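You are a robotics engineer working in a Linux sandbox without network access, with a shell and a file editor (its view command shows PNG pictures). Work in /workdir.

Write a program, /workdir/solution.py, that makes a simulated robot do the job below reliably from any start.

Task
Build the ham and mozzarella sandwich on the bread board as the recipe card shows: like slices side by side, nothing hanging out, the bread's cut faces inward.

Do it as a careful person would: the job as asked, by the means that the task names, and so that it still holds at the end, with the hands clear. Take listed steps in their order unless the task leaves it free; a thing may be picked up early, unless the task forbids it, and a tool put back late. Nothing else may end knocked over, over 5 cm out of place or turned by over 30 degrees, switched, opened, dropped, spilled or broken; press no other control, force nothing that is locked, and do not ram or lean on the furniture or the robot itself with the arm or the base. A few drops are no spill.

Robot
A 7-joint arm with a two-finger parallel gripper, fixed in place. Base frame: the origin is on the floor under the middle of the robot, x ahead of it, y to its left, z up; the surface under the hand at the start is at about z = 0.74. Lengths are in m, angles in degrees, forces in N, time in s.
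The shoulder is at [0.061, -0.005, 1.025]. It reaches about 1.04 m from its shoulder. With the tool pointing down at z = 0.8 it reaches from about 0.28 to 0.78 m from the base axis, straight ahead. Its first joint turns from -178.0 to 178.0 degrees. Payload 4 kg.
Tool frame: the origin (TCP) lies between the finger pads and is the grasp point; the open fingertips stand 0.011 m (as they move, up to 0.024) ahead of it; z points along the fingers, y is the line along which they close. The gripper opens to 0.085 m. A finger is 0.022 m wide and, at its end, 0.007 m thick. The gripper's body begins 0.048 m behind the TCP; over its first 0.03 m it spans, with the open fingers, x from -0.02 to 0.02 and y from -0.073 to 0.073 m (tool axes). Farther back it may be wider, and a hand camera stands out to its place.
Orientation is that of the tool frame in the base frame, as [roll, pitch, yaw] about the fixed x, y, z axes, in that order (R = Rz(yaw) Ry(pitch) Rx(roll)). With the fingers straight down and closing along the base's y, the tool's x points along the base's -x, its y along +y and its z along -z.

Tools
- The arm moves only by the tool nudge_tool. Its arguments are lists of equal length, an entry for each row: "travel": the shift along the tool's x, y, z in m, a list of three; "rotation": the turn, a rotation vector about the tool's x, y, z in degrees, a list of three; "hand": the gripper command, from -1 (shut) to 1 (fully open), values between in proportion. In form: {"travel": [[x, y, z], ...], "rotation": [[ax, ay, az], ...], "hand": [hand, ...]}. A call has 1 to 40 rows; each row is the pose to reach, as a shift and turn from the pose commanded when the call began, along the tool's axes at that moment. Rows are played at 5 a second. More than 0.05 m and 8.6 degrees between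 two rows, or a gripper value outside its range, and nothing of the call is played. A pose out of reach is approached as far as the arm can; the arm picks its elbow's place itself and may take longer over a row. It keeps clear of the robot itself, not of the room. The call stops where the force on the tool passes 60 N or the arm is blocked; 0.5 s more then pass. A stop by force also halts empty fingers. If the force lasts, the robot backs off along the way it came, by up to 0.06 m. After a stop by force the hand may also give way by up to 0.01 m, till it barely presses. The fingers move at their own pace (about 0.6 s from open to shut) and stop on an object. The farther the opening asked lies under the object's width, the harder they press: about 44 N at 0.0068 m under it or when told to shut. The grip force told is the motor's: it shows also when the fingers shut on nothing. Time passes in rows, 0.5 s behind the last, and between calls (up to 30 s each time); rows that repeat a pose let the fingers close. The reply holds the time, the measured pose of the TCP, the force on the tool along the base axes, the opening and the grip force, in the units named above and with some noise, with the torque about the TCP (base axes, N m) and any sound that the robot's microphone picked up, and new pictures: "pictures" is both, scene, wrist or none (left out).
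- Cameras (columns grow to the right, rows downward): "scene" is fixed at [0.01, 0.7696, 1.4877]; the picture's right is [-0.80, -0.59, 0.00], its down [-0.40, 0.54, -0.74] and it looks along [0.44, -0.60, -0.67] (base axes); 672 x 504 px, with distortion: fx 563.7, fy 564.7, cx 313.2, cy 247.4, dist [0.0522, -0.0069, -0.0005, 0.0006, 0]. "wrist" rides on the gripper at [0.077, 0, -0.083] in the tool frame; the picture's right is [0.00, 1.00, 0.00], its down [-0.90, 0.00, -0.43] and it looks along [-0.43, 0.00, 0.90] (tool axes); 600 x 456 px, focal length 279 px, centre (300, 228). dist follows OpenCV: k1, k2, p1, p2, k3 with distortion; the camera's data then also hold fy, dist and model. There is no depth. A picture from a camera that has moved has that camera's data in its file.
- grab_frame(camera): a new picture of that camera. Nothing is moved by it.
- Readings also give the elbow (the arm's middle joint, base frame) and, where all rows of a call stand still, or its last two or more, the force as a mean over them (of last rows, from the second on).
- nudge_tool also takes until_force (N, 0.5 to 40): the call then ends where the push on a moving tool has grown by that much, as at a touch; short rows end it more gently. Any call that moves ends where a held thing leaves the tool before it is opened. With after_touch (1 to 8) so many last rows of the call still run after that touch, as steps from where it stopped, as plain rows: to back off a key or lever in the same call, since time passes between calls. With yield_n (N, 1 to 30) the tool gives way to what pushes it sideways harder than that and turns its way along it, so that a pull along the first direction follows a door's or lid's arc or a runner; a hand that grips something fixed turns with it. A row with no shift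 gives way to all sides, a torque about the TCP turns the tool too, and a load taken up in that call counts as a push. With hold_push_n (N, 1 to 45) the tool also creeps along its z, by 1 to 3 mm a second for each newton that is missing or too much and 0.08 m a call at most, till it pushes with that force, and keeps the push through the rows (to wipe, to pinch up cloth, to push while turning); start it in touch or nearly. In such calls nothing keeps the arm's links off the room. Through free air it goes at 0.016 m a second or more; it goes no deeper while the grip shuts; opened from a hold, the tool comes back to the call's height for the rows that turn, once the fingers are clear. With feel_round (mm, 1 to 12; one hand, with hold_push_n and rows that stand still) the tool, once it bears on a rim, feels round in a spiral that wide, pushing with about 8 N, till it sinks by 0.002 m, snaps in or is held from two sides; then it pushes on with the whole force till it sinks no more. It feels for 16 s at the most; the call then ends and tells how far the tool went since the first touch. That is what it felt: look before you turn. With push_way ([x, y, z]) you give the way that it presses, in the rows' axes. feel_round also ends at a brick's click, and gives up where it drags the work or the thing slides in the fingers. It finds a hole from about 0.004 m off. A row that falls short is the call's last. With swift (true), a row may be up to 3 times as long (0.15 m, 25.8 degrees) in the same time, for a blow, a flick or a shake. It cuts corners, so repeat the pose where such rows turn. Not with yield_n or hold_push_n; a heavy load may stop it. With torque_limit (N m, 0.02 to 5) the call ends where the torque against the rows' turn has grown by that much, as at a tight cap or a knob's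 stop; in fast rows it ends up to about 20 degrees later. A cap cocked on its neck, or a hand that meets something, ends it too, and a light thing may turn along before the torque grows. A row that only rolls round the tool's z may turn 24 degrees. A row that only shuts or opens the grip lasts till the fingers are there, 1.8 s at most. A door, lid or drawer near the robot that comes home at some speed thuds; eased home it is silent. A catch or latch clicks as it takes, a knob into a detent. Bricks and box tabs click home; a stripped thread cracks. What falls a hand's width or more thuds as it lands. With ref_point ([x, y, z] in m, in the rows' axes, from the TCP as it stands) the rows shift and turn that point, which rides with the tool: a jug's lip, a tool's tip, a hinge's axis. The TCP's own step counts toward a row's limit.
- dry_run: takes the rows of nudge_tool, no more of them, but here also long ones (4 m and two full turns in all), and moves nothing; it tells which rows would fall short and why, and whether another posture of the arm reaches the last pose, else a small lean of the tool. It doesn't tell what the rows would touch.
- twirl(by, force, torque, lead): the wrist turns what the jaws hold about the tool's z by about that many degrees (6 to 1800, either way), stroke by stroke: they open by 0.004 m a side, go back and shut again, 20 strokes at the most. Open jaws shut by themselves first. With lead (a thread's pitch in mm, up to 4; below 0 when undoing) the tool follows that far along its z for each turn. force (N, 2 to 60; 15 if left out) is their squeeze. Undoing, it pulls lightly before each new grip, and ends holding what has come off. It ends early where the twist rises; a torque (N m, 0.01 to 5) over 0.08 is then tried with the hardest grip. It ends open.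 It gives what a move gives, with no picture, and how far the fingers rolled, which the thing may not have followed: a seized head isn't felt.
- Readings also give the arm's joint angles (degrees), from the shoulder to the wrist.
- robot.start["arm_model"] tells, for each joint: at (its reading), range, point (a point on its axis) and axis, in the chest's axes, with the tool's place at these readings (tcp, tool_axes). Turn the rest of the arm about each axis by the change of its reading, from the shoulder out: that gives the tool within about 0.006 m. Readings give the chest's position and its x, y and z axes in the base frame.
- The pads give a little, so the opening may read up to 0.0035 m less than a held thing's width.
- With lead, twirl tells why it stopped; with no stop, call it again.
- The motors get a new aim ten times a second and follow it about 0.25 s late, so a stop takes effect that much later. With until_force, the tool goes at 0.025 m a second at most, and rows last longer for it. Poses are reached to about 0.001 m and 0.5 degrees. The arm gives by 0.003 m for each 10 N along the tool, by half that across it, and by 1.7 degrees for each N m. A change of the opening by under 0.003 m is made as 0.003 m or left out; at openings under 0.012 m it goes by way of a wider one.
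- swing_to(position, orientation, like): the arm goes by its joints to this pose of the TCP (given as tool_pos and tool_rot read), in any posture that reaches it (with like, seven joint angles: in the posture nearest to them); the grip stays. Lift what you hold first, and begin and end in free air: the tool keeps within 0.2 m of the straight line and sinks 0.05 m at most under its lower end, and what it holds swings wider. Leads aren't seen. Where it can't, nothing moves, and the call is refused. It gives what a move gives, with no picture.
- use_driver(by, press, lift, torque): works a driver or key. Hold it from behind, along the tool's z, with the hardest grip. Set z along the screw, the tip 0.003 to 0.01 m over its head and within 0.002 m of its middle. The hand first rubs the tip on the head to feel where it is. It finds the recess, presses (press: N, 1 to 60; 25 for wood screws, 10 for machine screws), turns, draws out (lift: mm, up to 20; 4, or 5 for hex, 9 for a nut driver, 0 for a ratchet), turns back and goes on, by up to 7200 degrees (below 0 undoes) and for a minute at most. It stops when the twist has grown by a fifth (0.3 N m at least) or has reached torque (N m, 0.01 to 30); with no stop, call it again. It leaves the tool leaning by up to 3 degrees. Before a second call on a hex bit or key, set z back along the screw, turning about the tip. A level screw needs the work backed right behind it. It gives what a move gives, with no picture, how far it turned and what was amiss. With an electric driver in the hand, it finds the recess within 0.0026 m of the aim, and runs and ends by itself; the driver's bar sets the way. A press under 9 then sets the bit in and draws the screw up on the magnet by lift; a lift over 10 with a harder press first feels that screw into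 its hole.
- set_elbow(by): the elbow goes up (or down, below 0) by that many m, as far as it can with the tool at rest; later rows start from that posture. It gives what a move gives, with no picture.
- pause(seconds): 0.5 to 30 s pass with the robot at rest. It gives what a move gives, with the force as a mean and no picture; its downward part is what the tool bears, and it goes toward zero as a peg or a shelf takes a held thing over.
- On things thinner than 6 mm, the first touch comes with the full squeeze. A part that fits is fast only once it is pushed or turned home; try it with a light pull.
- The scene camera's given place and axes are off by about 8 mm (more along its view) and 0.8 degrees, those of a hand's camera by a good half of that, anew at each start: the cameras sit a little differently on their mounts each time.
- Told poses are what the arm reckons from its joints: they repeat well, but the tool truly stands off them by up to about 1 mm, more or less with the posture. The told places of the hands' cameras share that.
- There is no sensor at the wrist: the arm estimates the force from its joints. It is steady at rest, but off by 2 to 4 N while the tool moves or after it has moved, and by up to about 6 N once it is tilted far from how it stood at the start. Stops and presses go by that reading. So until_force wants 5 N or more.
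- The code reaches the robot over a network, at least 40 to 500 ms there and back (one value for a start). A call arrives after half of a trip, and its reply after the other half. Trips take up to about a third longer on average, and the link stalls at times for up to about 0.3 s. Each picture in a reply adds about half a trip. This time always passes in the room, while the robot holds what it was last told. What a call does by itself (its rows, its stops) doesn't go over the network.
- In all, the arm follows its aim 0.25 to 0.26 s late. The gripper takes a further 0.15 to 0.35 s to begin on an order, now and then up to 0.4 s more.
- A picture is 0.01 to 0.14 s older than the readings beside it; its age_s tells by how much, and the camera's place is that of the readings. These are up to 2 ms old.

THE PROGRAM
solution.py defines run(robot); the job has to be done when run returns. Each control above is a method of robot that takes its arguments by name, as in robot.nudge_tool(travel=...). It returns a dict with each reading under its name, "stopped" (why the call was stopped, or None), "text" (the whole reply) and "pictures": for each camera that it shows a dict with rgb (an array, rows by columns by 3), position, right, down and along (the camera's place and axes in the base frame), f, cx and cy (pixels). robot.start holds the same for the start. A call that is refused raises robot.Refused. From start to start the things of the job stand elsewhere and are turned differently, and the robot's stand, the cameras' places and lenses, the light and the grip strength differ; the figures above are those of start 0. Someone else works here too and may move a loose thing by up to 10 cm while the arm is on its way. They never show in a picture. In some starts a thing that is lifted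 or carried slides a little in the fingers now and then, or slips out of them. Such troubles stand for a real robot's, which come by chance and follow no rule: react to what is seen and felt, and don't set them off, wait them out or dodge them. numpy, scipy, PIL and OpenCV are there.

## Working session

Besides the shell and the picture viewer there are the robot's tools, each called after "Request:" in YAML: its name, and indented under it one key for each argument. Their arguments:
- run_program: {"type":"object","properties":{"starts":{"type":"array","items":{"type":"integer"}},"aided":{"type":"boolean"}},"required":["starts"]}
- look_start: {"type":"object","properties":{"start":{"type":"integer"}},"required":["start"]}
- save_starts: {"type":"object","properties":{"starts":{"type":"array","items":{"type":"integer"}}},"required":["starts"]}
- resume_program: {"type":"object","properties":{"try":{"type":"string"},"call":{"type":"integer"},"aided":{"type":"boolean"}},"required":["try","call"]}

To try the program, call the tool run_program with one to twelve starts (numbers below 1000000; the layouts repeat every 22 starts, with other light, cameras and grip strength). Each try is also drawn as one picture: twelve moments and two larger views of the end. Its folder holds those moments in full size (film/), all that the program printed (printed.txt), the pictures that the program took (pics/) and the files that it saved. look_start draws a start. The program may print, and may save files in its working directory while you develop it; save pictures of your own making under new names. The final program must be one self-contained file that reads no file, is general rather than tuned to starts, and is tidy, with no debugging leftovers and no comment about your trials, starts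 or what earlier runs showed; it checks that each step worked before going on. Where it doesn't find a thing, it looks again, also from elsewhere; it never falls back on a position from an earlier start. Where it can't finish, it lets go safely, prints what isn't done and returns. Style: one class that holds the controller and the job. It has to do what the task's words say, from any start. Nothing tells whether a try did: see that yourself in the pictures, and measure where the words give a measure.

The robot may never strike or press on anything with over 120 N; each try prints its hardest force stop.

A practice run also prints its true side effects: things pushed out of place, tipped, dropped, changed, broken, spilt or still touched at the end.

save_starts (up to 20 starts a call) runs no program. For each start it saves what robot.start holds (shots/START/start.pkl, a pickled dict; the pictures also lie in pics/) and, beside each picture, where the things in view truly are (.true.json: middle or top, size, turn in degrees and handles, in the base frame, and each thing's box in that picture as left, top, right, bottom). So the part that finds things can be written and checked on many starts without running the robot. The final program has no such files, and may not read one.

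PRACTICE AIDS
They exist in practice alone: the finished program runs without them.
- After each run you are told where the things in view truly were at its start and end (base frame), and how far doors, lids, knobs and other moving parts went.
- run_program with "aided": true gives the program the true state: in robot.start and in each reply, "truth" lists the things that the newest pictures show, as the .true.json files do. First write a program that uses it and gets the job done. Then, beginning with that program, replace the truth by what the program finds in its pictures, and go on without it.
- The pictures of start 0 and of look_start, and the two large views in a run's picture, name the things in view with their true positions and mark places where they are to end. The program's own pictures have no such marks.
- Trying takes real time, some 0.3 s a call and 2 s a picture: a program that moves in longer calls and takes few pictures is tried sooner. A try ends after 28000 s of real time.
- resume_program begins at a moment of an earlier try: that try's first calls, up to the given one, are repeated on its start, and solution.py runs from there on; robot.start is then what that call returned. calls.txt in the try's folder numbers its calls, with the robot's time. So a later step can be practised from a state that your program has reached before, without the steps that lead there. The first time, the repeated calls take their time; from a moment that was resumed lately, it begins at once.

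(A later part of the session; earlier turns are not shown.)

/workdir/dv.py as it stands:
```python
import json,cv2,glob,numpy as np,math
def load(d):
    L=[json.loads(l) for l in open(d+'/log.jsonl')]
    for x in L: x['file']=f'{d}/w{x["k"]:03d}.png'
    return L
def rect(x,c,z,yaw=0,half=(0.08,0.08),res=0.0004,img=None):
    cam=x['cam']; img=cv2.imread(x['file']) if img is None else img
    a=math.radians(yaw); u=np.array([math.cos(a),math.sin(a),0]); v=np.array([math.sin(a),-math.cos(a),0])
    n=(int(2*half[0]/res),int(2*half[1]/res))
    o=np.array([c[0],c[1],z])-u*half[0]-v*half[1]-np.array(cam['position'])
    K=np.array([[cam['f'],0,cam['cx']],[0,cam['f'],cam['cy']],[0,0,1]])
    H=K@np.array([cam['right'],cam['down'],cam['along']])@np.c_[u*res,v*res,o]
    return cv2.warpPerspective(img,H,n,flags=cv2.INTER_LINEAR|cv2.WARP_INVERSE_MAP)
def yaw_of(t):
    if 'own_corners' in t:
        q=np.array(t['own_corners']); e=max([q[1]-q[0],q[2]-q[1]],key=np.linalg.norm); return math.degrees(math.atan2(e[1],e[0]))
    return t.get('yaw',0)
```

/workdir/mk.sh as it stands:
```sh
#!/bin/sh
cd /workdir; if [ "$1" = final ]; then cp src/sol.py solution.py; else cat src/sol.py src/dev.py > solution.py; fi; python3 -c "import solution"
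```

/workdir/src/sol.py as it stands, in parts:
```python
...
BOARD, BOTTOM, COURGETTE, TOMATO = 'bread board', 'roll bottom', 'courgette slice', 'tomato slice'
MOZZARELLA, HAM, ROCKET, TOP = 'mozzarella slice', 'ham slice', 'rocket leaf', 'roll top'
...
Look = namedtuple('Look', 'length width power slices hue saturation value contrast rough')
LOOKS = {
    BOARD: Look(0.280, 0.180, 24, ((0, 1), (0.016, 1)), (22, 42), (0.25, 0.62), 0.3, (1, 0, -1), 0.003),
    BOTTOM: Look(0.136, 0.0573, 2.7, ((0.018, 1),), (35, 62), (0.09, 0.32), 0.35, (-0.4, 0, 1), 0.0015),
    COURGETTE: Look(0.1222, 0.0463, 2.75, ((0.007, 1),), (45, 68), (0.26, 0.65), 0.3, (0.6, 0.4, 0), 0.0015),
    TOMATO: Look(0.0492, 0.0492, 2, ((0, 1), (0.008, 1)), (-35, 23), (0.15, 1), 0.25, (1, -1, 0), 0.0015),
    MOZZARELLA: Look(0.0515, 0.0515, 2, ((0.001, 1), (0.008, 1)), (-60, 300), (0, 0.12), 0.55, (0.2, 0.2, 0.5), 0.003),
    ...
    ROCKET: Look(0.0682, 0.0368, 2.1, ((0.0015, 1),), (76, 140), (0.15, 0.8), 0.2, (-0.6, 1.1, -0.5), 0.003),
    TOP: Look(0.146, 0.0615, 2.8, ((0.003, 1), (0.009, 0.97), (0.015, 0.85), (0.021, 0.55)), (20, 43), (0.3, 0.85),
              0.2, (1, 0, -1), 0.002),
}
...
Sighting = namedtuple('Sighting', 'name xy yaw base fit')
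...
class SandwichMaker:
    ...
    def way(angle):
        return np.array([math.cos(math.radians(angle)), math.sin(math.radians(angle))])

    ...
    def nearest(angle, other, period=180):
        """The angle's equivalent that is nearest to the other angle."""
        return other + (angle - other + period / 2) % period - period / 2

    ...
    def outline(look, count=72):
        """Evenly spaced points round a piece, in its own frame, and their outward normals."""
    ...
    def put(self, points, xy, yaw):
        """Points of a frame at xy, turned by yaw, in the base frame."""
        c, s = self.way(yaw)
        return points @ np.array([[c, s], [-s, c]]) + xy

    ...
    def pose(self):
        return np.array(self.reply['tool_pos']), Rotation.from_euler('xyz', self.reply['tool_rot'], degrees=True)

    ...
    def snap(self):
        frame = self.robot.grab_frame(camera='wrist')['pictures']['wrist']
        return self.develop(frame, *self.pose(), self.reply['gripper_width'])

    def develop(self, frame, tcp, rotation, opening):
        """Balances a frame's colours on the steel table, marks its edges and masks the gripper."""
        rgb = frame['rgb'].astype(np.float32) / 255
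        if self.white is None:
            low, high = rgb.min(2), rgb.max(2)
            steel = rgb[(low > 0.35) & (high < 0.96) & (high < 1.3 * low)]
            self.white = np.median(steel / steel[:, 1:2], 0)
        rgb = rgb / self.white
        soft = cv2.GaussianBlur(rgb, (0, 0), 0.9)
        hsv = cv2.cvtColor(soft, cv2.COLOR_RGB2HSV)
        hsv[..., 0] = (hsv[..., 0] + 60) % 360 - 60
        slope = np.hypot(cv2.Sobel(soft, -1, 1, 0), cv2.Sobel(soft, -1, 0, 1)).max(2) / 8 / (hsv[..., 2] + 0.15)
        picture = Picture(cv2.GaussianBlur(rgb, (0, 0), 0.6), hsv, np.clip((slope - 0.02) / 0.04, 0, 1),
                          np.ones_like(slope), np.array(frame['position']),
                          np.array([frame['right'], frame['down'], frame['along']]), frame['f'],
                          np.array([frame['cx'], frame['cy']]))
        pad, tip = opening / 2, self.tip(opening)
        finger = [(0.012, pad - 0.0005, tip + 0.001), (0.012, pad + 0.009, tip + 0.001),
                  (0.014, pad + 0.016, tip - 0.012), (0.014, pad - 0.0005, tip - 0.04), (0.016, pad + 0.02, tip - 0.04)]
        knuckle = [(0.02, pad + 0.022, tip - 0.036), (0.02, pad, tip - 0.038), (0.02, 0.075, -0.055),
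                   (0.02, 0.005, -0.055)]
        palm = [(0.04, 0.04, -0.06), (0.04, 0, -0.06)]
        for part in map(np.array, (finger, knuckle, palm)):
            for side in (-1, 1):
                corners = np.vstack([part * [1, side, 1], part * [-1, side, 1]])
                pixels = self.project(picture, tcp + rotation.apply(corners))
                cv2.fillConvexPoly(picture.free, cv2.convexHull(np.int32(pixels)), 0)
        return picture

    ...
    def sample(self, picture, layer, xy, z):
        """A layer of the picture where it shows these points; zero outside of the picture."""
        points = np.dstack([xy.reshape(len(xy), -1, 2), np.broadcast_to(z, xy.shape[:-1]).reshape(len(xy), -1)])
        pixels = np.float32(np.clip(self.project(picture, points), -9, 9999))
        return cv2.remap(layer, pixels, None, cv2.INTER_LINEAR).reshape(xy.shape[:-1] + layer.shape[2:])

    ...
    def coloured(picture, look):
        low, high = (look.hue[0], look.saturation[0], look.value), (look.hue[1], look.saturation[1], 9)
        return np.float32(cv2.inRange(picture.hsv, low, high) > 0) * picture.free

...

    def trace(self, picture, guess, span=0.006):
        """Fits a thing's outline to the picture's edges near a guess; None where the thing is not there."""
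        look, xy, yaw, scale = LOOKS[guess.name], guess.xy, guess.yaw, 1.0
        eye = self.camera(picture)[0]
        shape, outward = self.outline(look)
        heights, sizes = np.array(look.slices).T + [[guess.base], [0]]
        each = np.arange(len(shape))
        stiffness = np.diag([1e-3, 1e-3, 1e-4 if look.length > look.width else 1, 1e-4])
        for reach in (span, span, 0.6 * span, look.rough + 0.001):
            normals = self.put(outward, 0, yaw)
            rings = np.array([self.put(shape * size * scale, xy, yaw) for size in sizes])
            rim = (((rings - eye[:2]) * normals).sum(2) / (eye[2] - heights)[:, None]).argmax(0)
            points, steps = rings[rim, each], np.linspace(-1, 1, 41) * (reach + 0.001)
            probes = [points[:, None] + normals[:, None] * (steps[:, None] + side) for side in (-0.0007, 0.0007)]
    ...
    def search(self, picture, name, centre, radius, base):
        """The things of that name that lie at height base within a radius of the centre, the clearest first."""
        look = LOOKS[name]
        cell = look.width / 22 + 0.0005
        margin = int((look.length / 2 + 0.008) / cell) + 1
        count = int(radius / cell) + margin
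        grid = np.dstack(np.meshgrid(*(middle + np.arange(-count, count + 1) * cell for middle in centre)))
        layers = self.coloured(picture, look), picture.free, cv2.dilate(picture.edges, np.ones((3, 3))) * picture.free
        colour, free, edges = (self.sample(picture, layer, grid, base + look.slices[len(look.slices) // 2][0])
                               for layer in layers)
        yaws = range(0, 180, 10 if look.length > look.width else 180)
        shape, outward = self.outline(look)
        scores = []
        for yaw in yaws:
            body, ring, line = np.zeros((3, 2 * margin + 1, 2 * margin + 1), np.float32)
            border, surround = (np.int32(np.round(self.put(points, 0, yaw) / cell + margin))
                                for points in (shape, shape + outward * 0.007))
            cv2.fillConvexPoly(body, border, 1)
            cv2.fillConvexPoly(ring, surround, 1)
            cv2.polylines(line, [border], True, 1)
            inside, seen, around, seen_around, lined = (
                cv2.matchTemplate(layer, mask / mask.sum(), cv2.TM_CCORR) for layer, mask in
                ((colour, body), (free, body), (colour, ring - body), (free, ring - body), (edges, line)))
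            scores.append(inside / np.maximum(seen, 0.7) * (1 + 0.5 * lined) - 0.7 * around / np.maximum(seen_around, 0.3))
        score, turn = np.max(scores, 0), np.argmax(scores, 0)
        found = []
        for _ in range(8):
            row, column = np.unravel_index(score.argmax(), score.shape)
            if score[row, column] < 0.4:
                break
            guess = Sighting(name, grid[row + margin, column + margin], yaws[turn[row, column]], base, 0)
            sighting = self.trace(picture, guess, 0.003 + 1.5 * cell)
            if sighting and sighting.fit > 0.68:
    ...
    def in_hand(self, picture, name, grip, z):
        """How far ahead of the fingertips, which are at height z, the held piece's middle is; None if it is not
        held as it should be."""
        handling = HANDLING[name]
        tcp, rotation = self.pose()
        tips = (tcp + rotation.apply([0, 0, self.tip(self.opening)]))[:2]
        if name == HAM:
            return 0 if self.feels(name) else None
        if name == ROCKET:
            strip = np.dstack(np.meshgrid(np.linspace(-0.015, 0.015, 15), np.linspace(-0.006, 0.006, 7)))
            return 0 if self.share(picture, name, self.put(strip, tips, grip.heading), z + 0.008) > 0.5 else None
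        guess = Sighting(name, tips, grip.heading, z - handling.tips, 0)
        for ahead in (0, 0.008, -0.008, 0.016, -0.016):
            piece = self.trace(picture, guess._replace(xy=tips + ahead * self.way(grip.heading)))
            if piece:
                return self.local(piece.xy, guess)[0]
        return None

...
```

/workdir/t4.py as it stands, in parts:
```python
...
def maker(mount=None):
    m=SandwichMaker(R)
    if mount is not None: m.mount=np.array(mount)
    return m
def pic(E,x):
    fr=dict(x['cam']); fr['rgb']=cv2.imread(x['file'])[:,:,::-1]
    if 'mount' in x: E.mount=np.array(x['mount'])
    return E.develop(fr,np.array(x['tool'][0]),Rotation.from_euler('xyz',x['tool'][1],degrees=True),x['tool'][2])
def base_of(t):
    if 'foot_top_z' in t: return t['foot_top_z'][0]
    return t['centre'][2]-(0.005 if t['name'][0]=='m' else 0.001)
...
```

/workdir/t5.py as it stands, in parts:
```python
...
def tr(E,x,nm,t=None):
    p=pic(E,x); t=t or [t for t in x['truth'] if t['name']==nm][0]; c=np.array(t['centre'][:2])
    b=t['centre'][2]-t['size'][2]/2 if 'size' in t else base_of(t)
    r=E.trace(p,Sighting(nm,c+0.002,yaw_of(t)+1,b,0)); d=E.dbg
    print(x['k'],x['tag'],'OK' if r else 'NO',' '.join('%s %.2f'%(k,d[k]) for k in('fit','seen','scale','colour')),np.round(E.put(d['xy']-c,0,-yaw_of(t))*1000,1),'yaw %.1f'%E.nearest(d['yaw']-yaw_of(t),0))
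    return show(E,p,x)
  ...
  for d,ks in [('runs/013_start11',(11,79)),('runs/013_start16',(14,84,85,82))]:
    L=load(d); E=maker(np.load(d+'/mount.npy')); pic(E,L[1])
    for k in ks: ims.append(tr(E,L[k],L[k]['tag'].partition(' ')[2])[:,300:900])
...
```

View /workdir/my/a.png

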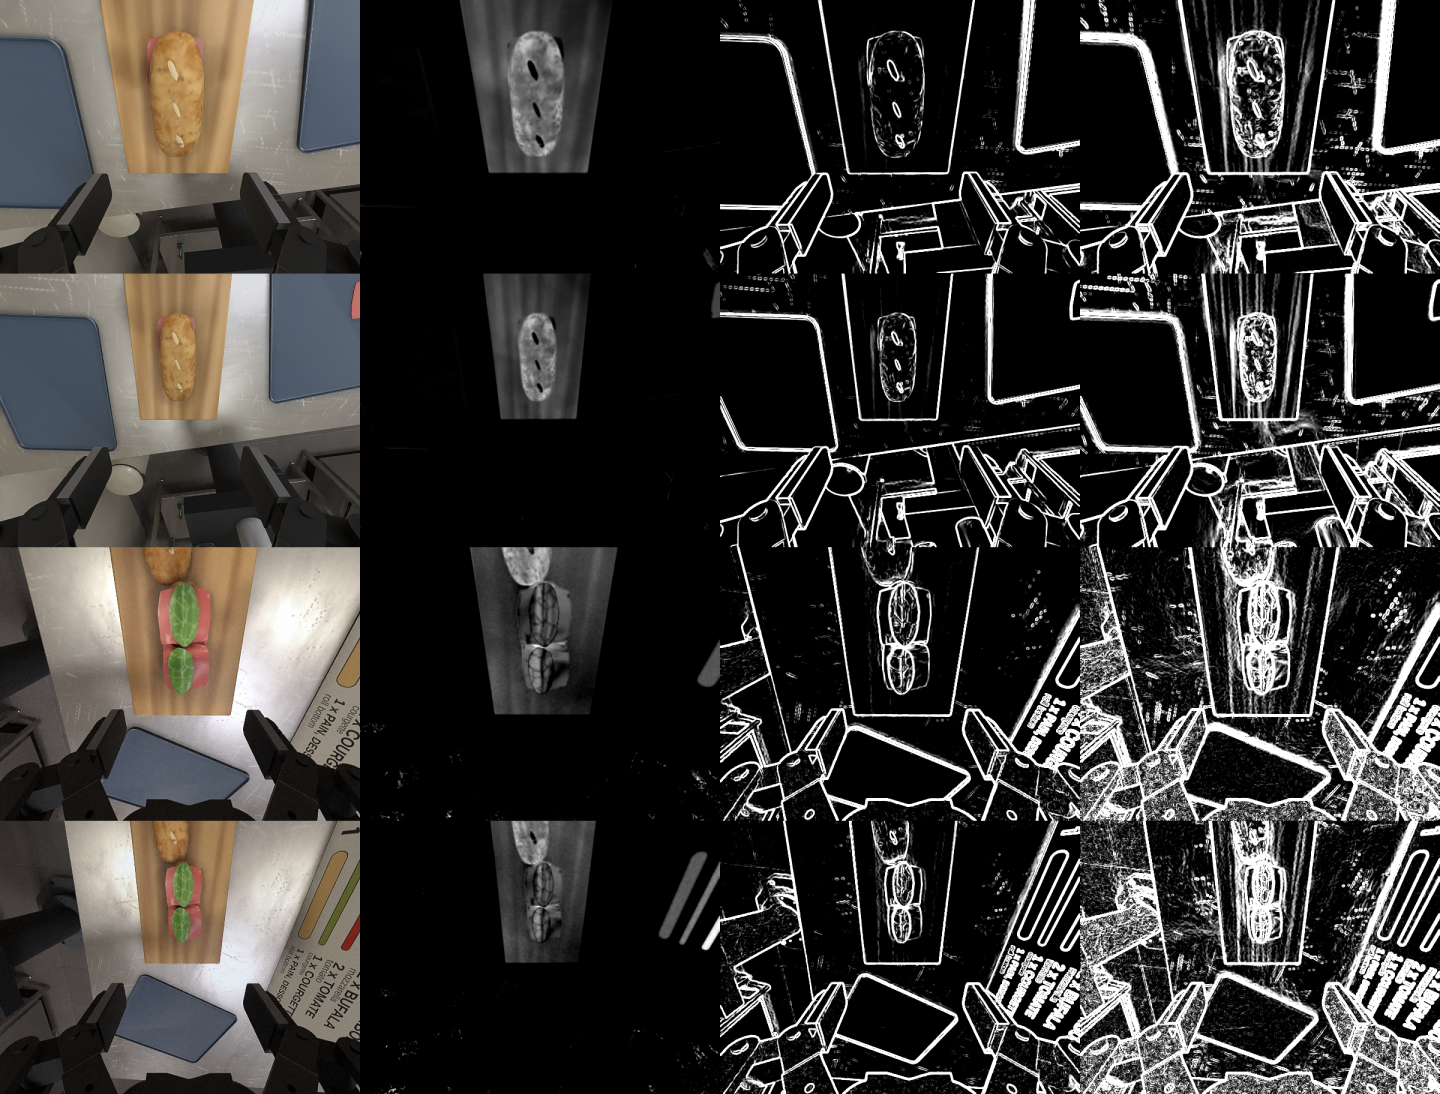

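```bash
cd /workdir && cat > t7.py <<'E'
from t4 import *
import pickle
# use scene-independent wrist pictures from logged runs + start shots
def stats(E,p,t):
    lk=LOOKS[t['name']]; sh,_=E.outline(lk); pts=E.put(np.vstack([sh*s for s in np.linspace(0.1,0.8,12)]),np.array(t['centre'][:2]),yaw_of(t))
    z=t['foot_top_z'][1]-(0.006 if 'top' in t['name'] else 0); fr=E.sample(p,p.free,pts,z)>0.99
    if fr.mean()<0.3: return None
    h=E.sample(p,p.hsv,pts,z)[fr]; return np.round(np.percentile(h[:,1],[5,25,50,75,95]),2)
for d in sorted(glob.glob('runs/01[3-7]*')):
    try: L=load(d)
    except: continue
    E=maker(); o={}
    for x in L[1:]:
        if not x['tag'].startswith(('survey','board','find','cal')): continue
        p=pic(E,x)
        for t in x['truth']:
            if t['name'] in(TOP,BOARD) and x['k']<12:
                r=stats(E,p,t)
                if r is not None: o.setdefault(t['name'],[]).append(r)
    print(d,{k:(np.round(np.median(v,0),2).tolist(),np.array(v)[:,2].min(),np.array(v)[:,2].max()) for k,v in o.items()})
for s in range(40):
    st=pickle.load(open(f'shots/{s}/start.pkl','rb')); T=json.load(open(f'shots/{s}/pics/000_wrist.true.json'))['things']; E=maker()
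    p=E.develop(st['pictures']['wrist'],np.array(st['tool_pos']),Rotation.from_euler('xyz',st['tool_rot'],degrees=True),0.085)
    o={t['name']:stats(E,p,t) for t in T if t['name'] in(TOP,BOARD)}
    o={k:v for k,v in o.items() if v is not None}
    if o: print(s,o)
E
python3 t7.py | sed 's/np.float32//g; s/array//g; s/, dtype=float32//g' | cut -c1-230
```

```text
runs/013_start11 {'bread board': ([0.34, 0.37, 0.4, 0.42, 0.44], np.float64(0.34), np.float64(0.48)), 'roll top': ([0.36, 0.5, 0.52, 0.55, 0.62], np.float64(0.52), np.float64(0.53))}
runs/013_start16 {'bread board': ([0.35, 0.39, 0.41, 0.43, 0.46], np.float64(0.36), np.float64(0.46)), 'roll top': ([0.32, 0.48, 0.51, 0.54, 0.61], np.float64(0.51), np.float64(0.51))}
runs/014_start0 {}
runs/014_start16 {}
runs/015_start16 {}
runs/016_start0 {}
runs/016_start11 {}
runs/016_start16 {}
runs/017_start16 {'roll top': ([0.35, 0.45, 0.48, 0.51, 0.58], np.float64(0.48), np.float64(0.48))}
runs/017_start2 {'roll top': ([0.34, 0.49, 0.52, 0.54, 0.6], np.float64(0.52), np.float64(0.52))}
0 {'bread board': ([0.45, 0.46, 0.48, 0.5 , 0.53])}
1 {'roll top': ([0.38, 0.49, 0.52, 0.54, 0.59]), 'bread board': ([0.35, 0.37, 0.38, 0.4 , 0.42])}
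2 {'bread board': ([0.46, 0.47, 0.49, 0.51, 0.53])}
3 {'bread board': ([0.42, 0.44, 0.46, 0.48, 0.5 ])}
4 {'bread board': ([0.4 , 0.43, 0.45, 0.47, 0.49])}
5 {'bread board': ([0.44, 0.45, 0.47, 0.5 , 0.52])}
6 {'bread board': ([0.42, 0.43, 0.46, 0.48, 0.5 ])}
7 {'bread board': ([0.42, 0.44, 0.46, 0.48, 0.5 ])}
8 {'roll top': ([0.31, 0.49, 0.51, 0.55, 0.6 ]), 'bread board': ([0.32, 0.39, 0.4 , 0.42, 0.43])}
9 {'roll top': ([0.46, 0.49, 0.53, 0.57, 0.61]), 'bread board': ([0.33, 0.35, 0.36, 0.37, 0.39])}
10 {'bread board': ([0.37, 0.38, 0.39, 0.41, 0.42])}
11 {'bread board': ([0.37, 0.39, 0.4 , 0.41, 0.43])}
12 {'bread board': ([0.38, 0.4 , 0.42, 0.44, 0.46])}
13 {'roll top': ([0.25, 0.5 , 0.52, 0.55, 0.6 ]), 'bread board': ([0.38, 0.41, 0.43, 0.46, 0.48])}
14 {'bread board': ([0.35, 0.36, 0.38, 0.39, 0.4 ])}
15 {'bread board': ([0.41, 0.42, 0.45, 0.47, 0.49])}
16 {'bread board': ([0.34, 0.36, 0.37, 0.39, 0.41])}
17 {'bread board': ([0.42, 0.44, 0.46, 0.48, 0.5 ])}
18 {'bread board': ([0.44, 0.45, 0.47, 0.5 , 0.51])}
19 {'bread board': ([0.4 , 0.42, 0.44, 0.46, 0.49])}
20 {'bread board': ([0.44, 0.45, 0.47, 0.49, 0.51])}
21 {'roll top': ([0.37, 0.49, 0.52, 0.54, 0.61]), 'bread board': ([0.38, 0.41, 0.42, 0.44, 0.46])}
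22 {'bread board': ([0.43, 0.45, 0.47, 0.49, 0.5 ])}
23 {'roll top': ([0.3 , 0.46, 0.49, 0.51, 0.57]), 'bread board': ([0.29, 0.33, 0.35, 0.36, 0.38])}
24 {'roll top': ([0.4 , 0.5 , 0.53, 0.55, 0.61]), 'bread board': ([0.36, 0.37, 0.38, 0.39, 0.4 ])}
25 {'bread board': ([0.45, 0.46, 0.48, 0.51, 0.53])}
26 {'bread board': ([0.43, 0.45, 0.47, 0.49, 0.51])}
27 {'roll top': ([0.44, 0.52, 0.55, 0.59, 0.64]), 'bread board': ([0.38, 0.41, 0.44, 0.46, 0.49])}
28 {'bread board': ([0.41, 0.42, 0.44, 0.45, 0.46])}
30 {'bread board': ([0.44, 0.45, 0.48, 0.5 , 0.52])}
31 {'bread board': ([0.44, 0.45, 0.46, 0.49, 0.51])}
32 {'roll top': ([0.37, 0.49, 0.52, 0.54, 0.6 ]), 'bread board': ([0.36, 0.38, 0.4 , 0.42, 0.45])}
33 {'roll top': ([0.38, 0.47, 0.49, 0.52, 0.58]), 'bread board': ([0.36, 0.38, 0.41, 0.43, 0.46])}
34 {'roll top': ([0.39, 0.49, 0.51, 0.53, 0.59]), 'bread board': ([0.37, 0.39, 0.4 , 0.42, 0.44])}
35 {'roll top': ([0.35, 0.47, 0.49, 0.52, 0.57]), 'bread board': ([0.36, 0.37, 0.39, 0.4 , 0.42])}
36 {'bread board': ([0.36, 0.42, 0.44, 0.47, 0.49])}
37 {'bread board': ([0.4 , 0.42, 0.44, 0.46, 0.48])}
38 {'roll top': ([0.33, 0.46, 0.49, 0.51, 0.57]), 'bread board': ([0.33, 0.38, 0.4 , 0.43, 0.45])}
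39 {'roll top': ([0.36, 0.48, 0.5 , 0.52, 0.57]), 'bread board': ([0.34, 0.35, 0.37, 0.38, 0.4 ])}
```

```bash
cd /workdir && python3 - <<'E'
s=open('src/sol.py').read()
a=s.index("        layers = self.coloured(picture, look), picture.free"); b=s.index("        score, turn = np.max(scores, 0)")
s=s[:a]+"""        coloured = self.coloured(picture, look)
        layers = [self.sample(picture, layer, grid, base + look.slices[len(look.slices) // 2][0])
                  for layer in (coloured, picture.free, coloured * picture.hsv[..., 1])]
        yaws = range(0, 180, 10 if look.length > look.width else 180)
        shape, outward = self.outline(look)
        scores = []
        for yaw in yaws:
            body, ring = np.zeros((2, 2 * margin + 1, 2 * margin + 1), np.float32)
            for mask, points in ((body, shape), (ring, shape + outward * 0.007)):
                cv2.fillConvexPoly(mask, np.int32(np.round(self.put(points, 0, yaw) / cell + margin)), 1)
            (inside, seen, depth), (around, seen_around, depth_around) = (
                [cv2.matchTemplate(layer, mask / mask.sum(), cv2.TM_CCORR) for layer in layers]
                for mask in (body, ring - body))
            # The same colour round about counts against a match, unless it is paler there, like wood under crust.
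            deeper = np.clip(depth / np.maximum(inside, 0.01) - depth_around / np.maximum(around, 0.01), 0, 0.15)
            scores.append(inside / np.maximum(seen, 0.7) - (0.7 - 4.5 * deeper) * around / np.maximum(seen_around, 0.3))
"""+s[b:]
s=s.replace("""(20, 43), (0.3, 0.85),
              0.2, (1, 0, -1), 0.002)""","""(20, 43), (0.3, 0.85),
              0.2, (0.6, 0, -1.2), 0.002)""")
s=s.replace("def trace(self, picture, guess, span=0.006):","def trace(self, picture, guess, span=0.006, squeeze=1.0):")
s=s.replace("""        shape, outward = self.outline(look)
        heights, sizes""","""        shape, outward = self.outline(look._replace(width=look.width * squeeze))
        heights, sizes""")
s=s.replace("piece = self.trace(picture, guess._replace(xy=tips + ahead * self.way(grip.heading)))","piece = self.trace(picture, guess._replace(xy=tips + ahead * self.way(grip.heading)), squeeze=0.92)")
open('src/sol.py','w').write(s)
t=open('t5.py').read().replace("yaw_of(t)+1,b,0))","yaw_of(t)+1,b,0),squeeze=0.92 if x['tag'][:4] in('grip','hove','lift') else 1)")
open('t5.py','w').write(t)
E
python3 t5.py; python3 t4.py | grep -v "^[0-9]* find\|tomato slice \|mozzarella slice "
```

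```text
11 hover roll bottom OK fit 1.00 seen 0.54 scale 0.98 colour 0.97 [-1.1 -1.3] yaw 0.5
79 placed roll top NO fit 0.86 seen 0.31 scale 0.98 colour 1.00 [ 1.4 -2.8] yaw 1.3
14 hover roll bottom OK fit 1.00 seen 0.76 scale 1.00 colour 0.93 [0.8 0.1] yaw -0.6
84 hover roll top OK fit 0.88 seen 0.72 scale 0.99 colour 0.86 [4.1 0.6] yaw 0.0
85 placed roll top OK fit 0.94 seen 1.00 scale 0.97 colour 0.99 [-1.6 -0.3] yaw -0.8
82 grip roll top OK fit 0.87 seen 0.72 scale 1.01 colour 0.82 [ 4.  -0.4] yaw -0.4
1 t2.1 bread bo 1.00 8 | tomato s 1.00 9 | tomato s 1.00 12 | mozzarel 1.00 8 | ham slic 0.82 11
2 t2.1 roll bot 0.94 8 | courgett 1.00 8 | roll top 1.00 8
3 t1.9 tomato s 1.00 6 | tomato s 1.00 8 | mozzarel 1.00 6 | mozzarel 1.00 7 | ham slic 1.00 7 | ham slic 0.98 8 | rocket l 1.00 7 | rocket l 0.96 8
11 hover roll bottom ['0.77 4.3']
12 placed roll bottom ['1.00 1.1']
22 hover courgette slice []
23 placed courgette slice []
49 placed ham slice ['0.88 1.6']
55 placed ham slice ['0.95 1.5', '0.81 1.5']
63 placed rocket leaf ['1.00 1.3']
68 placed rocket leaf ['1.00 1.4', '1.00 1.8']
78 hover roll top []
79 placed roll top []
1 t2.1 bread bo 0.98 3 | tomato s 1.00 9 | mozzarel 0.97 10 | ham slic 0.94 6
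2 t2.1 roll bot 0.93 4 | courgett 0.91 1 | roll top 1.00 2
3 t2.1 tomato s 1.00 3 | tomato s 1.00 4 | mozzarel 1.00 1 | mozzarel 1.00 2 | ham slic 0.99 3 | ham slic 0.91 0 | rocket l 1.00 3 | rocket l 0.99 2
14 hover roll bottom []
15 placed roll bottom ['1.00 0.6']
19 hover courgette slice ['1.00 1.1']
20 placed courgette slice ['1.00 0.4']
52 placed ham slice ['0.99 0.6']
64 placed ham slice ['0.96 1.3']
72 placed rocket leaf ['0.99 1.1']
80 placed rocket leaf ['0.98 1.0', '0.98 0.8']
84 hover roll top []
85 placed roll top ['0.94 1.0']
```

```bash
cd /workdir && cat > t8.py <<'E'
from t5 import *
D=[]
for d,ks in [('runs/013_start11',(2,69,72,75,70,73)),('runs/013_start16',(2,81,82,83,84,85,86))]:
    L=load(d); E=maker(np.load(d+'/mount.npy')); pic(E,L[1])
    for k in ks: D.append((E,L[k],pic(E,L[k])))
def ev(look,sq=0.92):
    LOOKS[TOP]=look; o=[]
    for E,x,p in D:
        t=[t for t in x['truth'] if t['name']==TOP][0]; c=np.array(t['centre'][:2]); y=E.nearest(yaw_of(t),x['tool'][1][2],360) if 0 else E.nearest(yaw_of(t),x['tool'][1][2])
        E.trace(p,Sighting(TOP,c+0.001,y,t['centre'][2]-0.0125,0),squeeze=sq if x['tag'][:4] in('grip','hove','lift') else 1); d=E.dbg
        o.append(np.r_[E.put(d['xy']-c,0,-y)*1000,d['fit'],d['scale']])
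    return np.array(o)
np.set_printoptions(linewidth=200,precision=2,suppress=True)
print([x['tag'][:5] for _,x,_ in D])
b=LOOKS[TOP]
for sl in [b.slices,((.002,1),(.008,.94),(.014,.8),(.02,.52)),((.001,1),(.006,.95),(.012,.82),(.018,.6),(.023,.3)),((.001,1),(.005,.95),(.01,.85),(.016,.65),(.022,.35))]:
    o=ev(b._replace(slices=sl)); print(sl); print(o.T)
E
python3 t8.py
```

```text
['surve', 'find ', 'find ', 'find ', 'grip ', 'grip ', 'surve', 'find ', 'grip ', 'lift ', 'hover', 'place', 'end']
((0.003, 1), (0.009, 0.97), (0.015, 0.85), (0.021, 0.55))
[[ 1.1   0.2  -0.22 -0.7   1.89  0.4  -0.64 -1.97 -4.03 -2.58 -4.02  1.56  0.96]
 [ 0.69  1.16  0.3   0.68  0.73  0.79 -0.38 -0.39  0.37 -0.08 -0.57  0.27  0.09]
 [ 1.    1.    1.    0.97  1.    1.    1.    1.    0.85  0.86  0.88  0.94  0.87]
 [ 1.01  1.    1.    1.01  0.97  0.99  1.01  1.01  1.01  0.99  0.99  0.97  0.98]]
((0.002, 1), (0.008, 0.94), (0.014, 0.8), (0.02, 0.52))
[[ 1.76  0.05 -0.53 -1.33  0.39 -1.18 -0.68 -3.32 -6.8  -4.42 -6.33  0.64  0.6 ]
 [ 0.04  1.1   0.2   0.66  0.51  0.54 -1.17 -0.63  0.47  0.07 -0.27  0.33  0.01]
 [ 1.    1.    1.    0.96  1.    1.    1.    1.    0.87  0.8   0.8   0.91  0.82]
 [ 1.02  1.01  1.01  1.02  1.    1.01  1.02  1.02  1.04  1.02  1.02  0.98  0.98]]
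((0.001, 1), (0.006, 0.95), (0.012, 0.82), (0.018, 0.6), (0.023, 0.3))
[[ 1.96  0.02 -0.61 -1.48  0.12 -1.54 -0.67 -3.62 -8.25 -5.23 -6.86  0.39  0.42]
 [-0.19  1.09  0.18  0.65  0.48  0.5  -1.46 -0.68  0.53  0.15 -0.22  0.35  0.02]
 [ 1.    1.    1.    0.96  1.    1.    1.    1.    0.87  0.81  0.76  0.91  0.82]
 [ 1.03  1.01  1.01  1.02  1.01  1.02  1.02  1.03  1.05  1.03  1.03  0.99  0.99]]
((0.001, 1), (0.005, 0.95), (0.01, 0.85), (0.016, 0.65), (0.022, 0.35))
[[ 2.    0.02 -0.61 -1.48  0.11 -1.56 -0.71 -3.62 -9.3  -5.01 -7.95  0.39  0.42]
 [-0.21  1.09  0.18  0.65  0.48  0.49 -1.43 -0.68  0.48  0.09 -0.35  0.35  0.02]
 [ 1.    1.    1.    0.96  1.    1.    1.    1.    0.87  0.81  0.83  0.91  0.82]
 [ 1.03  1.01  1.01  1.02  1.01  1.02  1.02  1.03  1.06  1.03  1.04  0.99  0.99]]
```

```bash
cd /workdir && sed -i 's/^for sl in .*/for sl in [((.003,1),(.012,.97),(.018,.87),(.023,.6)),((.003,1),(.012,.98),(.018,.9),(.023,.7)),((.003,1),(.01,1),(.016,.93),(.021,.77),(.024,.5))]:/' t8.py && python3 t8.py
```

```text
['surve', 'find ', 'find ', 'find ', 'grip ', 'grip ', 'surve', 'find ', 'grip ', 'lift ', 'hover', 'place', 'end']
((0.003, 1), (0.012, 0.97), (0.018, 0.87), (0.023, 0.6))
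[[ 0.46  0.3   0.09  0.32  3.12  2.37 -0.73 -0.82 -0.27  1.21  0.1   2.6   1.51]
 [ 1.18  1.21  0.42  0.7   0.77  0.76  0.17 -0.17  0.05 -0.1  -0.66  0.15 -0.03]
 [ 1.    1.    1.    0.96  1.    1.    1.    1.    1.    0.92  0.96  0.94  0.84]
 [ 1.    0.99  0.99  0.99  0.95  0.96  1.    0.99  0.97  0.96  0.95  0.96  0.97]]
((0.003, 1), (0.012, 0.98), (0.018, 0.9), (0.023, 0.7))
[[ 0.09  0.3   0.08  0.35  3.11  2.39 -0.77 -0.49  1.13  2.71  1.5   3.08  1.96]
 [ 1.29  1.21  0.42  0.7   0.77  0.76  0.38 -0.12 -0.08 -0.26 -0.7   0.13 -0.04]
 [ 1.    1.    1.    0.96  1.    1.    1.    1.    0.96  0.91  0.94  0.93  0.86]
 [ 1.    0.98  0.98  0.98  0.94  0.95  1.    0.99  0.95  0.94  0.94  0.95  0.96]]
((0.003, 1), (0.01, 1), (0.016, 0.93), (0.021, 0.77), (0.024, 0.5))
[[-0.03  0.25 -0.03  0.02  2.57  1.67 -0.71 -0.99 -0.22  1.32  0.2   2.69  1.95]
 [ 1.34  1.19  0.37  0.69  0.72  0.71  0.38 -0.21  0.1  -0.2  -0.62  0.14 -0.09]
 [ 1.    1.    1.    0.96  1.    1.    1.    1.    0.88  0.82  0.8   0.93  0.86]
 [ 0.99  0.97  0.97  0.97  0.94  0.95  0.99  0.98  0.95  0.94  0.93  0.94  0.95]]
```

```bash
cd /workdir && python3 - <<'E'
s=open('src/sol.py').read()
s=s.replace("TOP: Look(0.146, 0.0615, 2.8, ((0.003, 1), (0.009, 0.97), (0.015, 0.85), (0.021, 0.55))","TOP: Look(0.145, 0.061, 2.8, ((0.003, 1), (0.011, 0.97), (0.017, 0.86), (0.022, 0.6))")
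open('src/sol.py','w').write(s)
E
./mk.sh
```

```text
(no output)
```

Request:
run_program:
  starts: [0,11,16,4]
  aided: true

```text
start 0: the program ran to its end; ended at 897 s after 587 calls; force stops 0; side effects: deli courgette broken; picture: runs/018_start0/film.png
truly, at the start (base frame, m): roll bottom middle [0.453, 0.522, 0.753], turned -83.0 degrees; courgette slice middle [0.622, 0.543, 0.747], turned -83.0 degrees; tomato slice middle [0.435, -0.015, 0.748], turned -51.0 degrees; tomato slice middle [0.415, -0.121, 0.748], turned -1.0 degrees; mozzarella slice middle [0.506, -0.028, 0.749]; mozzarella slice middle [0.487, -0.134, 0.749]; ham slice middle [0.583, -0.043, 0.745], its own corners [[0.562, -0.006, 0.745], [0.55, -0.069, 0.745], [0.604, -0.08, 0.745], [0.616, -0.016, 0.745]], 100% lying open; ham slice middle [0.562, -0.149, 0.745], its own corners [[0.541, -0.112, 0.745], [0.53, -0.175, 0.745], [0.583, -0.185, 0.745], [0.596, -0.122, 0.745]], 100% lying open; rocket leaf middle [0.651, -0.056, 0.745], its own corners [[0.643, -0.03, 0.745], [0.634, -0.077, 0.745], [0.66, -0.083, 0.745], [0.669, -0.034, 0.745]], 100% lying open; rocket leaf middle [0.631, -0.162, 0.745], its own corners [[0.623, -0.135, 0.746], [0.614, -0.183, 0.746], [0.639, -0.188, 0.746], [0.649, -0.14, 0.746]], 100% lying open; roll top middle [0.537, 0.533, 0.756], turned -83.0 degrees; bread board middle [0.538, 0.229, 0.748], turned 86.0 degrees; blue platter middle [0.536, -0.089, 0.745], turned -101.0 degrees
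truly, at the end (base frame, m): roll bottom middle [0.538, 0.229, 0.765], turned -95.0 degrees; courgette slice middle [0.538, 0.228, 0.778], turned -95.0 degrees; tomato slice middle [0.54, 0.257, 0.785], turned 23.0 degrees; tomato slice middle [0.536, 0.199, 0.785], turned 104.0 degrees; mozzarella slice middle [0.541, 0.259, 0.794]; ham slice middle [0.54, 0.277, 0.795], its own corners [[0.514, 0.302, 0.777], [0.512, 0.25, 0.804], [0.566, 0.246, 0.803], [0.57, 0.301, 0.778]], 89% lying open; ham slice middle [0.535, 0.197, 0.798], its own corners [[0.511, 0.232, 0.794], [0.505, 0.169, 0.796], [0.559, 0.164, 0.797], [0.564, 0.225, 0.792]], 100% lying open; rocket leaf middle [0.656, -0.053, 0.747], its own corners [[0.648, -0.027, 0.746], [0.64, -0.075, 0.746], [0.665, -0.079, 0.745], [0.673, -0.03, 0.747]], 100% lying open; rocket leaf middle [0.631, -0.162, 0.745], its own corners [[0.623, -0.135, 0.746], [0.614, -0.183, 0.746], [0.639, -0.188, 0.746], [0.649, -0.14, 0.746]], 100% lying open; roll top middle [0.537, 0.533, 0.756], turned -83.0 degrees; bread board middle [0.538, 0.229, 0.748], turned 86.0 degrees; blue platter middle [0.536, -0.089, 0.745], turned -101.0 degrees
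Stopped: the rocket leaf will not come to lie on its seat. Not laid: rocket leaf, rocket leaf, roll top.

start 11: the program ran to its end; ended at 386 s after 208 calls; force stops 0; side effects: none; picture: runs/018_start11/film.png
truly, at the start (base frame, m): roll bottom middle [0.513, 0.557, 0.753], turned -83.0 degrees; courgette slice middle [0.682, 0.577, 0.747], turned -83.0 degrees; tomato slice middle [0.577, -0.005, 0.748], turned -63.0 degrees; tomato slice middle [0.534, -0.105, 0.748], turned -13.0 degrees; mozzarella slice middle [0.643, -0.033, 0.749]; mozzarella slice middle [0.601, -0.133, 0.749]; ham slice middle [0.715, -0.064, 0.745], its own corners [[0.702, -0.024, 0.745], [0.677, -0.083, 0.745], [0.727, -0.105, 0.745], [0.753, -0.045, 0.745]], 100% lying open; ham slice middle [0.672, -0.164, 0.745], its own corners [[0.659, -0.122, 0.745], [0.635, -0.182, 0.745], [0.685, -0.203, 0.745], [0.711, -0.145, 0.745]], 100% lying open; rocket leaf middle [0.779, -0.092, 0.745], its own corners [[0.777, -0.064, 0.745], [0.758, -0.109, 0.745], [0.781, -0.12, 0.745], [0.801, -0.074, 0.745]], 100% lying open; rocket leaf middle [0.737, -0.191, 0.745], its own corners [[0.734, -0.163, 0.746], [0.715, -0.208, 0.746], [0.739, -0.218, 0.746], [0.758, -0.173, 0.746]], 100% lying open; roll top middle [0.598, 0.567, 0.756], turned -83.0 degrees; bread board middle [0.651, 0.255, 0.748], turned -84.0 degrees
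truly, at the end (base frame, m): roll bottom middle [0.65, 0.253, 0.765], turned -84.0 degrees; courgette slice middle [0.682, 0.577, 0.747], turned -83.0 degrees; tomato slice middle [0.577, -0.005, 0.748], turned -63.0 degrees; tomato slice middle [0.534, -0.105, 0.748], turned -13.0 degrees; mozzarella slice middle [0.643, -0.033, 0.749]; mozzarella slice middle [0.601, -0.133, 0.749]; ham slice middle [0.715, -0.064, 0.745], its own corners [[0.702, -0.024, 0.745], [0.677, -0.083, 0.745], [0.727, -0.105, 0.745], [0.753, -0.045, 0.745]], 100% lying open; ham slice middle [0.672, -0.164, 0.745], its own corners [[0.659, -0.122, 0.745], [0.635, -0.182, 0.745], [0.685, -0.203, 0.745], [0.711, -0.145, 0.745]], 100% lying open; rocket leaf middle [0.779, -0.092, 0.745], its own corners [[0.777, -0.064, 0.745], [0.758, -0.109, 0.745], [0.781, -0.12, 0.745], [0.801, -0.074, 0.745]], 100% lying open; rocket leaf middle [0.737, -0.191, 0.745], its own corners [[0.734, -0.163, 0.746], [0.715, -0.208, 0.746], [0.739, -0.218, 0.746], [0.758, -0.173, 0.746]], 100% lying open; roll top middle [0.598, 0.567, 0.756], turned -83.0 degrees; bread board middle [0.651, 0.255, 0.748], turned -84.0 degrees; blue platter middle [0.618, 0.569, 0.745], turned -83.0 degrees
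Stopped: the courgette slice will not come to lie on its seat. Not laid: courgette slice, tomato slice, tomato slice, mozzarella slice, mozzarella slice, ham slice, ham slice, rocket leaf, rocket leaf, roll top.

start 16: the program ran to its end; ended at 800 s after 505 calls; force stops 0; side effects: none; picture: runs/018_start16/film.png
truly, at the start (base frame, m): roll bottom middle [0.534, 0.455, 0.753], turned -102.0 degrees; courgette slice middle [0.7, 0.419, 0.747], turned -102.0 degrees; tomato slice middle [0.571, -0.112, 0.748], turned -38.0 degrees; tomato slice middle [0.575, -0.22, 0.748], turned 12.0 degrees; mozzarella slice middle [0.643, -0.109, 0.749]; mozzarella slice middle [0.648, -0.217, 0.749]; ham slice middle [0.721, -0.106, 0.745], its own corners [[0.692, -0.075, 0.745], [0.695, -0.139, 0.745], [0.75, -0.137, 0.745], [0.747, -0.072, 0.745]], 100% lying open; ham slice middle [0.725, -0.214, 0.745], its own corners [[0.696, -0.182, 0.745], [0.699, -0.247, 0.745], [0.754, -0.244, 0.745], [0.752, -0.18, 0.745]], 100% lying open; rocket leaf middle [0.791, -0.103, 0.745], its own corners [[0.777, -0.079, 0.745], [0.779, -0.128, 0.745], [0.805, -0.127, 0.745], [0.803, -0.077, 0.745]], 100% lying open; rocket leaf middle [0.795, -0.211, 0.745], its own corners [[0.781, -0.186, 0.746], [0.783, -0.235, 0.746], [0.809, -0.234, 0.746], [0.807, -0.185, 0.746]], 100% lying open; roll top middle [0.617, 0.437, 0.756], turned -102.0 degrees; bread board middle [0.666, 0.143, 0.748], turned 170.0 degrees; blue platter middle [0.637, 0.433, 0.745], turned -102.0 degrees
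truly, at the end (base frame, m): roll bottom middle [0.666, 0.143, 0.765], turned 170.0 degrees; courgette slice middle [0.665, 0.143, 0.778], turned 170.0 degrees; tomato slice middle [0.636, 0.148, 0.785], turned -36.0 degrees; tomato slice middle [0.694, 0.138, 0.785], turned -3.0 degrees; mozzarella slice middle [0.635, 0.149, 0.794]; mozzarella slice middle [0.692, 0.138, 0.794]; ham slice middle [0.62, 0.15, 0.796], its own corners [[0.589, 0.128, 0.781], [0.646, 0.118, 0.801], [0.655, 0.171, 0.803], [0.596, 0.183, 0.786]], 99% lying open; ham slice middle [0.699, 0.139, 0.799], its own corners [[0.735, 0.16, 0.791], [0.674, 0.17, 0.805], [0.663, 0.119, 0.802], [0.725, 0.105, 0.794]], 100% lying open; rocket leaf middle [0.729, -0.097, 0.748], its own corners [[0.715, -0.121, 0.746], [0.719, -0.072, 0.746], [0.743, -0.074, 0.752], [0.74, -0.123, 0.751]], 100% lying open; rocket leaf middle [0.632, 0.149, 0.806], its own corners [[0.606, 0.139, 0.8], [0.654, 0.135, 0.81], [0.657, 0.159, 0.809], [0.609, 0.164, 0.802]], 100% lying open; roll top middle [0.617, 0.437, 0.756], turned -102.0 degrees; bread board middle [0.666, 0.143, 0.748], turned 170.0 degrees; blue platter middle [0.686, -0.161, 0.745], turned -88.0 degrees
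Stopped: the rocket leaf will not come to lie on its seat. Not laid: rocket leaf, roll top.

start 4: the program ran to its end; ended at 543 s after 369 calls; force stops 0; side effects: none; picture: runs/018_start4/film.png
truly, at the start (base frame, m): roll bottom middle [0.524, 0.534, 0.753], turned -91.0 degrees; courgette slice middle [0.694, 0.532, 0.747], turned -91.0 degrees; tomato slice middle [0.537, -0.037, 0.748], turned -41.0 degrees; tomato slice middle [0.535, -0.145, 0.748], turned 9.0 degrees; mozzarella slice middle [0.61, -0.038, 0.749]; mozzarella slice middle [0.608, -0.146, 0.749]; ham slice middle [0.687, -0.04, 0.745], its own corners [[0.661, -0.007, 0.745], [0.659, -0.071, 0.745], [0.715, -0.073, 0.745], [0.716, -0.008, 0.745]], 100% lying open; ham slice middle [0.685, -0.148, 0.745], its own corners [[0.658, -0.115, 0.745], [0.657, -0.179, 0.745], [0.712, -0.18, 0.745], [0.714, -0.116, 0.745]], 100% lying open; rocket leaf middle [0.757, -0.041, 0.745], its own corners [[0.745, -0.017, 0.745], [0.744, -0.065, 0.745], [0.77, -0.066, 0.745], [0.771, -0.017, 0.745]], 100% lying open; rocket leaf middle [0.755, -0.149, 0.745], its own corners [[0.742, -0.124, 0.746], [0.742, -0.173, 0.746], [0.767, -0.174, 0.746], [0.769, -0.125, 0.746]], 100% lying open; roll top middle [0.609, 0.533, 0.756], turned -91.0 degrees; bread board middle [0.659, 0.214, 0.748], turned 32.0 degrees; blue platter middle [0.649, -0.093, 0.745], turned -91.0 degrees
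truly, at the end (base frame, m): roll bottom middle [0.592, 0.212, 0.765], turned -148.0 degrees; courgette slice middle [0.592, 0.213, 0.778], turned -148.0 degrees; tomato slice middle [0.615, 0.227, 0.785], turned -5.0 degrees; tomato slice middle [0.567, 0.196, 0.785], turned 42.0 degrees; mozzarella slice middle [0.612, -0.034, 0.749]; mozzarella slice middle [0.608, -0.146, 0.749]; ham slice middle [0.687, -0.04, 0.745], its own corners [[0.661, -0.007, 0.745], [0.659, -0.071, 0.745], [0.715, -0.073, 0.745], [0.716, -0.008, 0.745]], 100% lying open; ham slice middle [0.685, -0.148, 0.745], its own corners [[0.658, -0.115, 0.745], [0.657, -0.179, 0.745], [0.712, -0.18, 0.745], [0.714, -0.116, 0.745]], 100% lying open; rocket leaf middle [0.757, -0.041, 0.745], its own corners [[0.745, -0.017, 0.745], [0.744, -0.065, 0.745], [0.77, -0.066, 0.745], [0.771, -0.017, 0.745]], 100% lying open; rocket leaf middle [0.755, -0.149, 0.745], its own corners [[0.742, -0.124, 0.746], [0.742, -0.173, 0.746], [0.767, -0.174, 0.746], [0.769, -0.125, 0.746]], 100% lying open; roll top middle [0.609, 0.533, 0.756], turned -91.0 degrees; bread board middle [0.591, 0.213, 0.748], turned 32.0 degrees; blue platter middle [0.649, -0.093, 0.745], turned -91.0 degrees
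Stopped: the mozzarella slice will not come to lie on its seat. Not laid: mozzarella slice, mozzarella slice, ham slice, ham slice, rocket leaf, rocket leaf, roll top.
```

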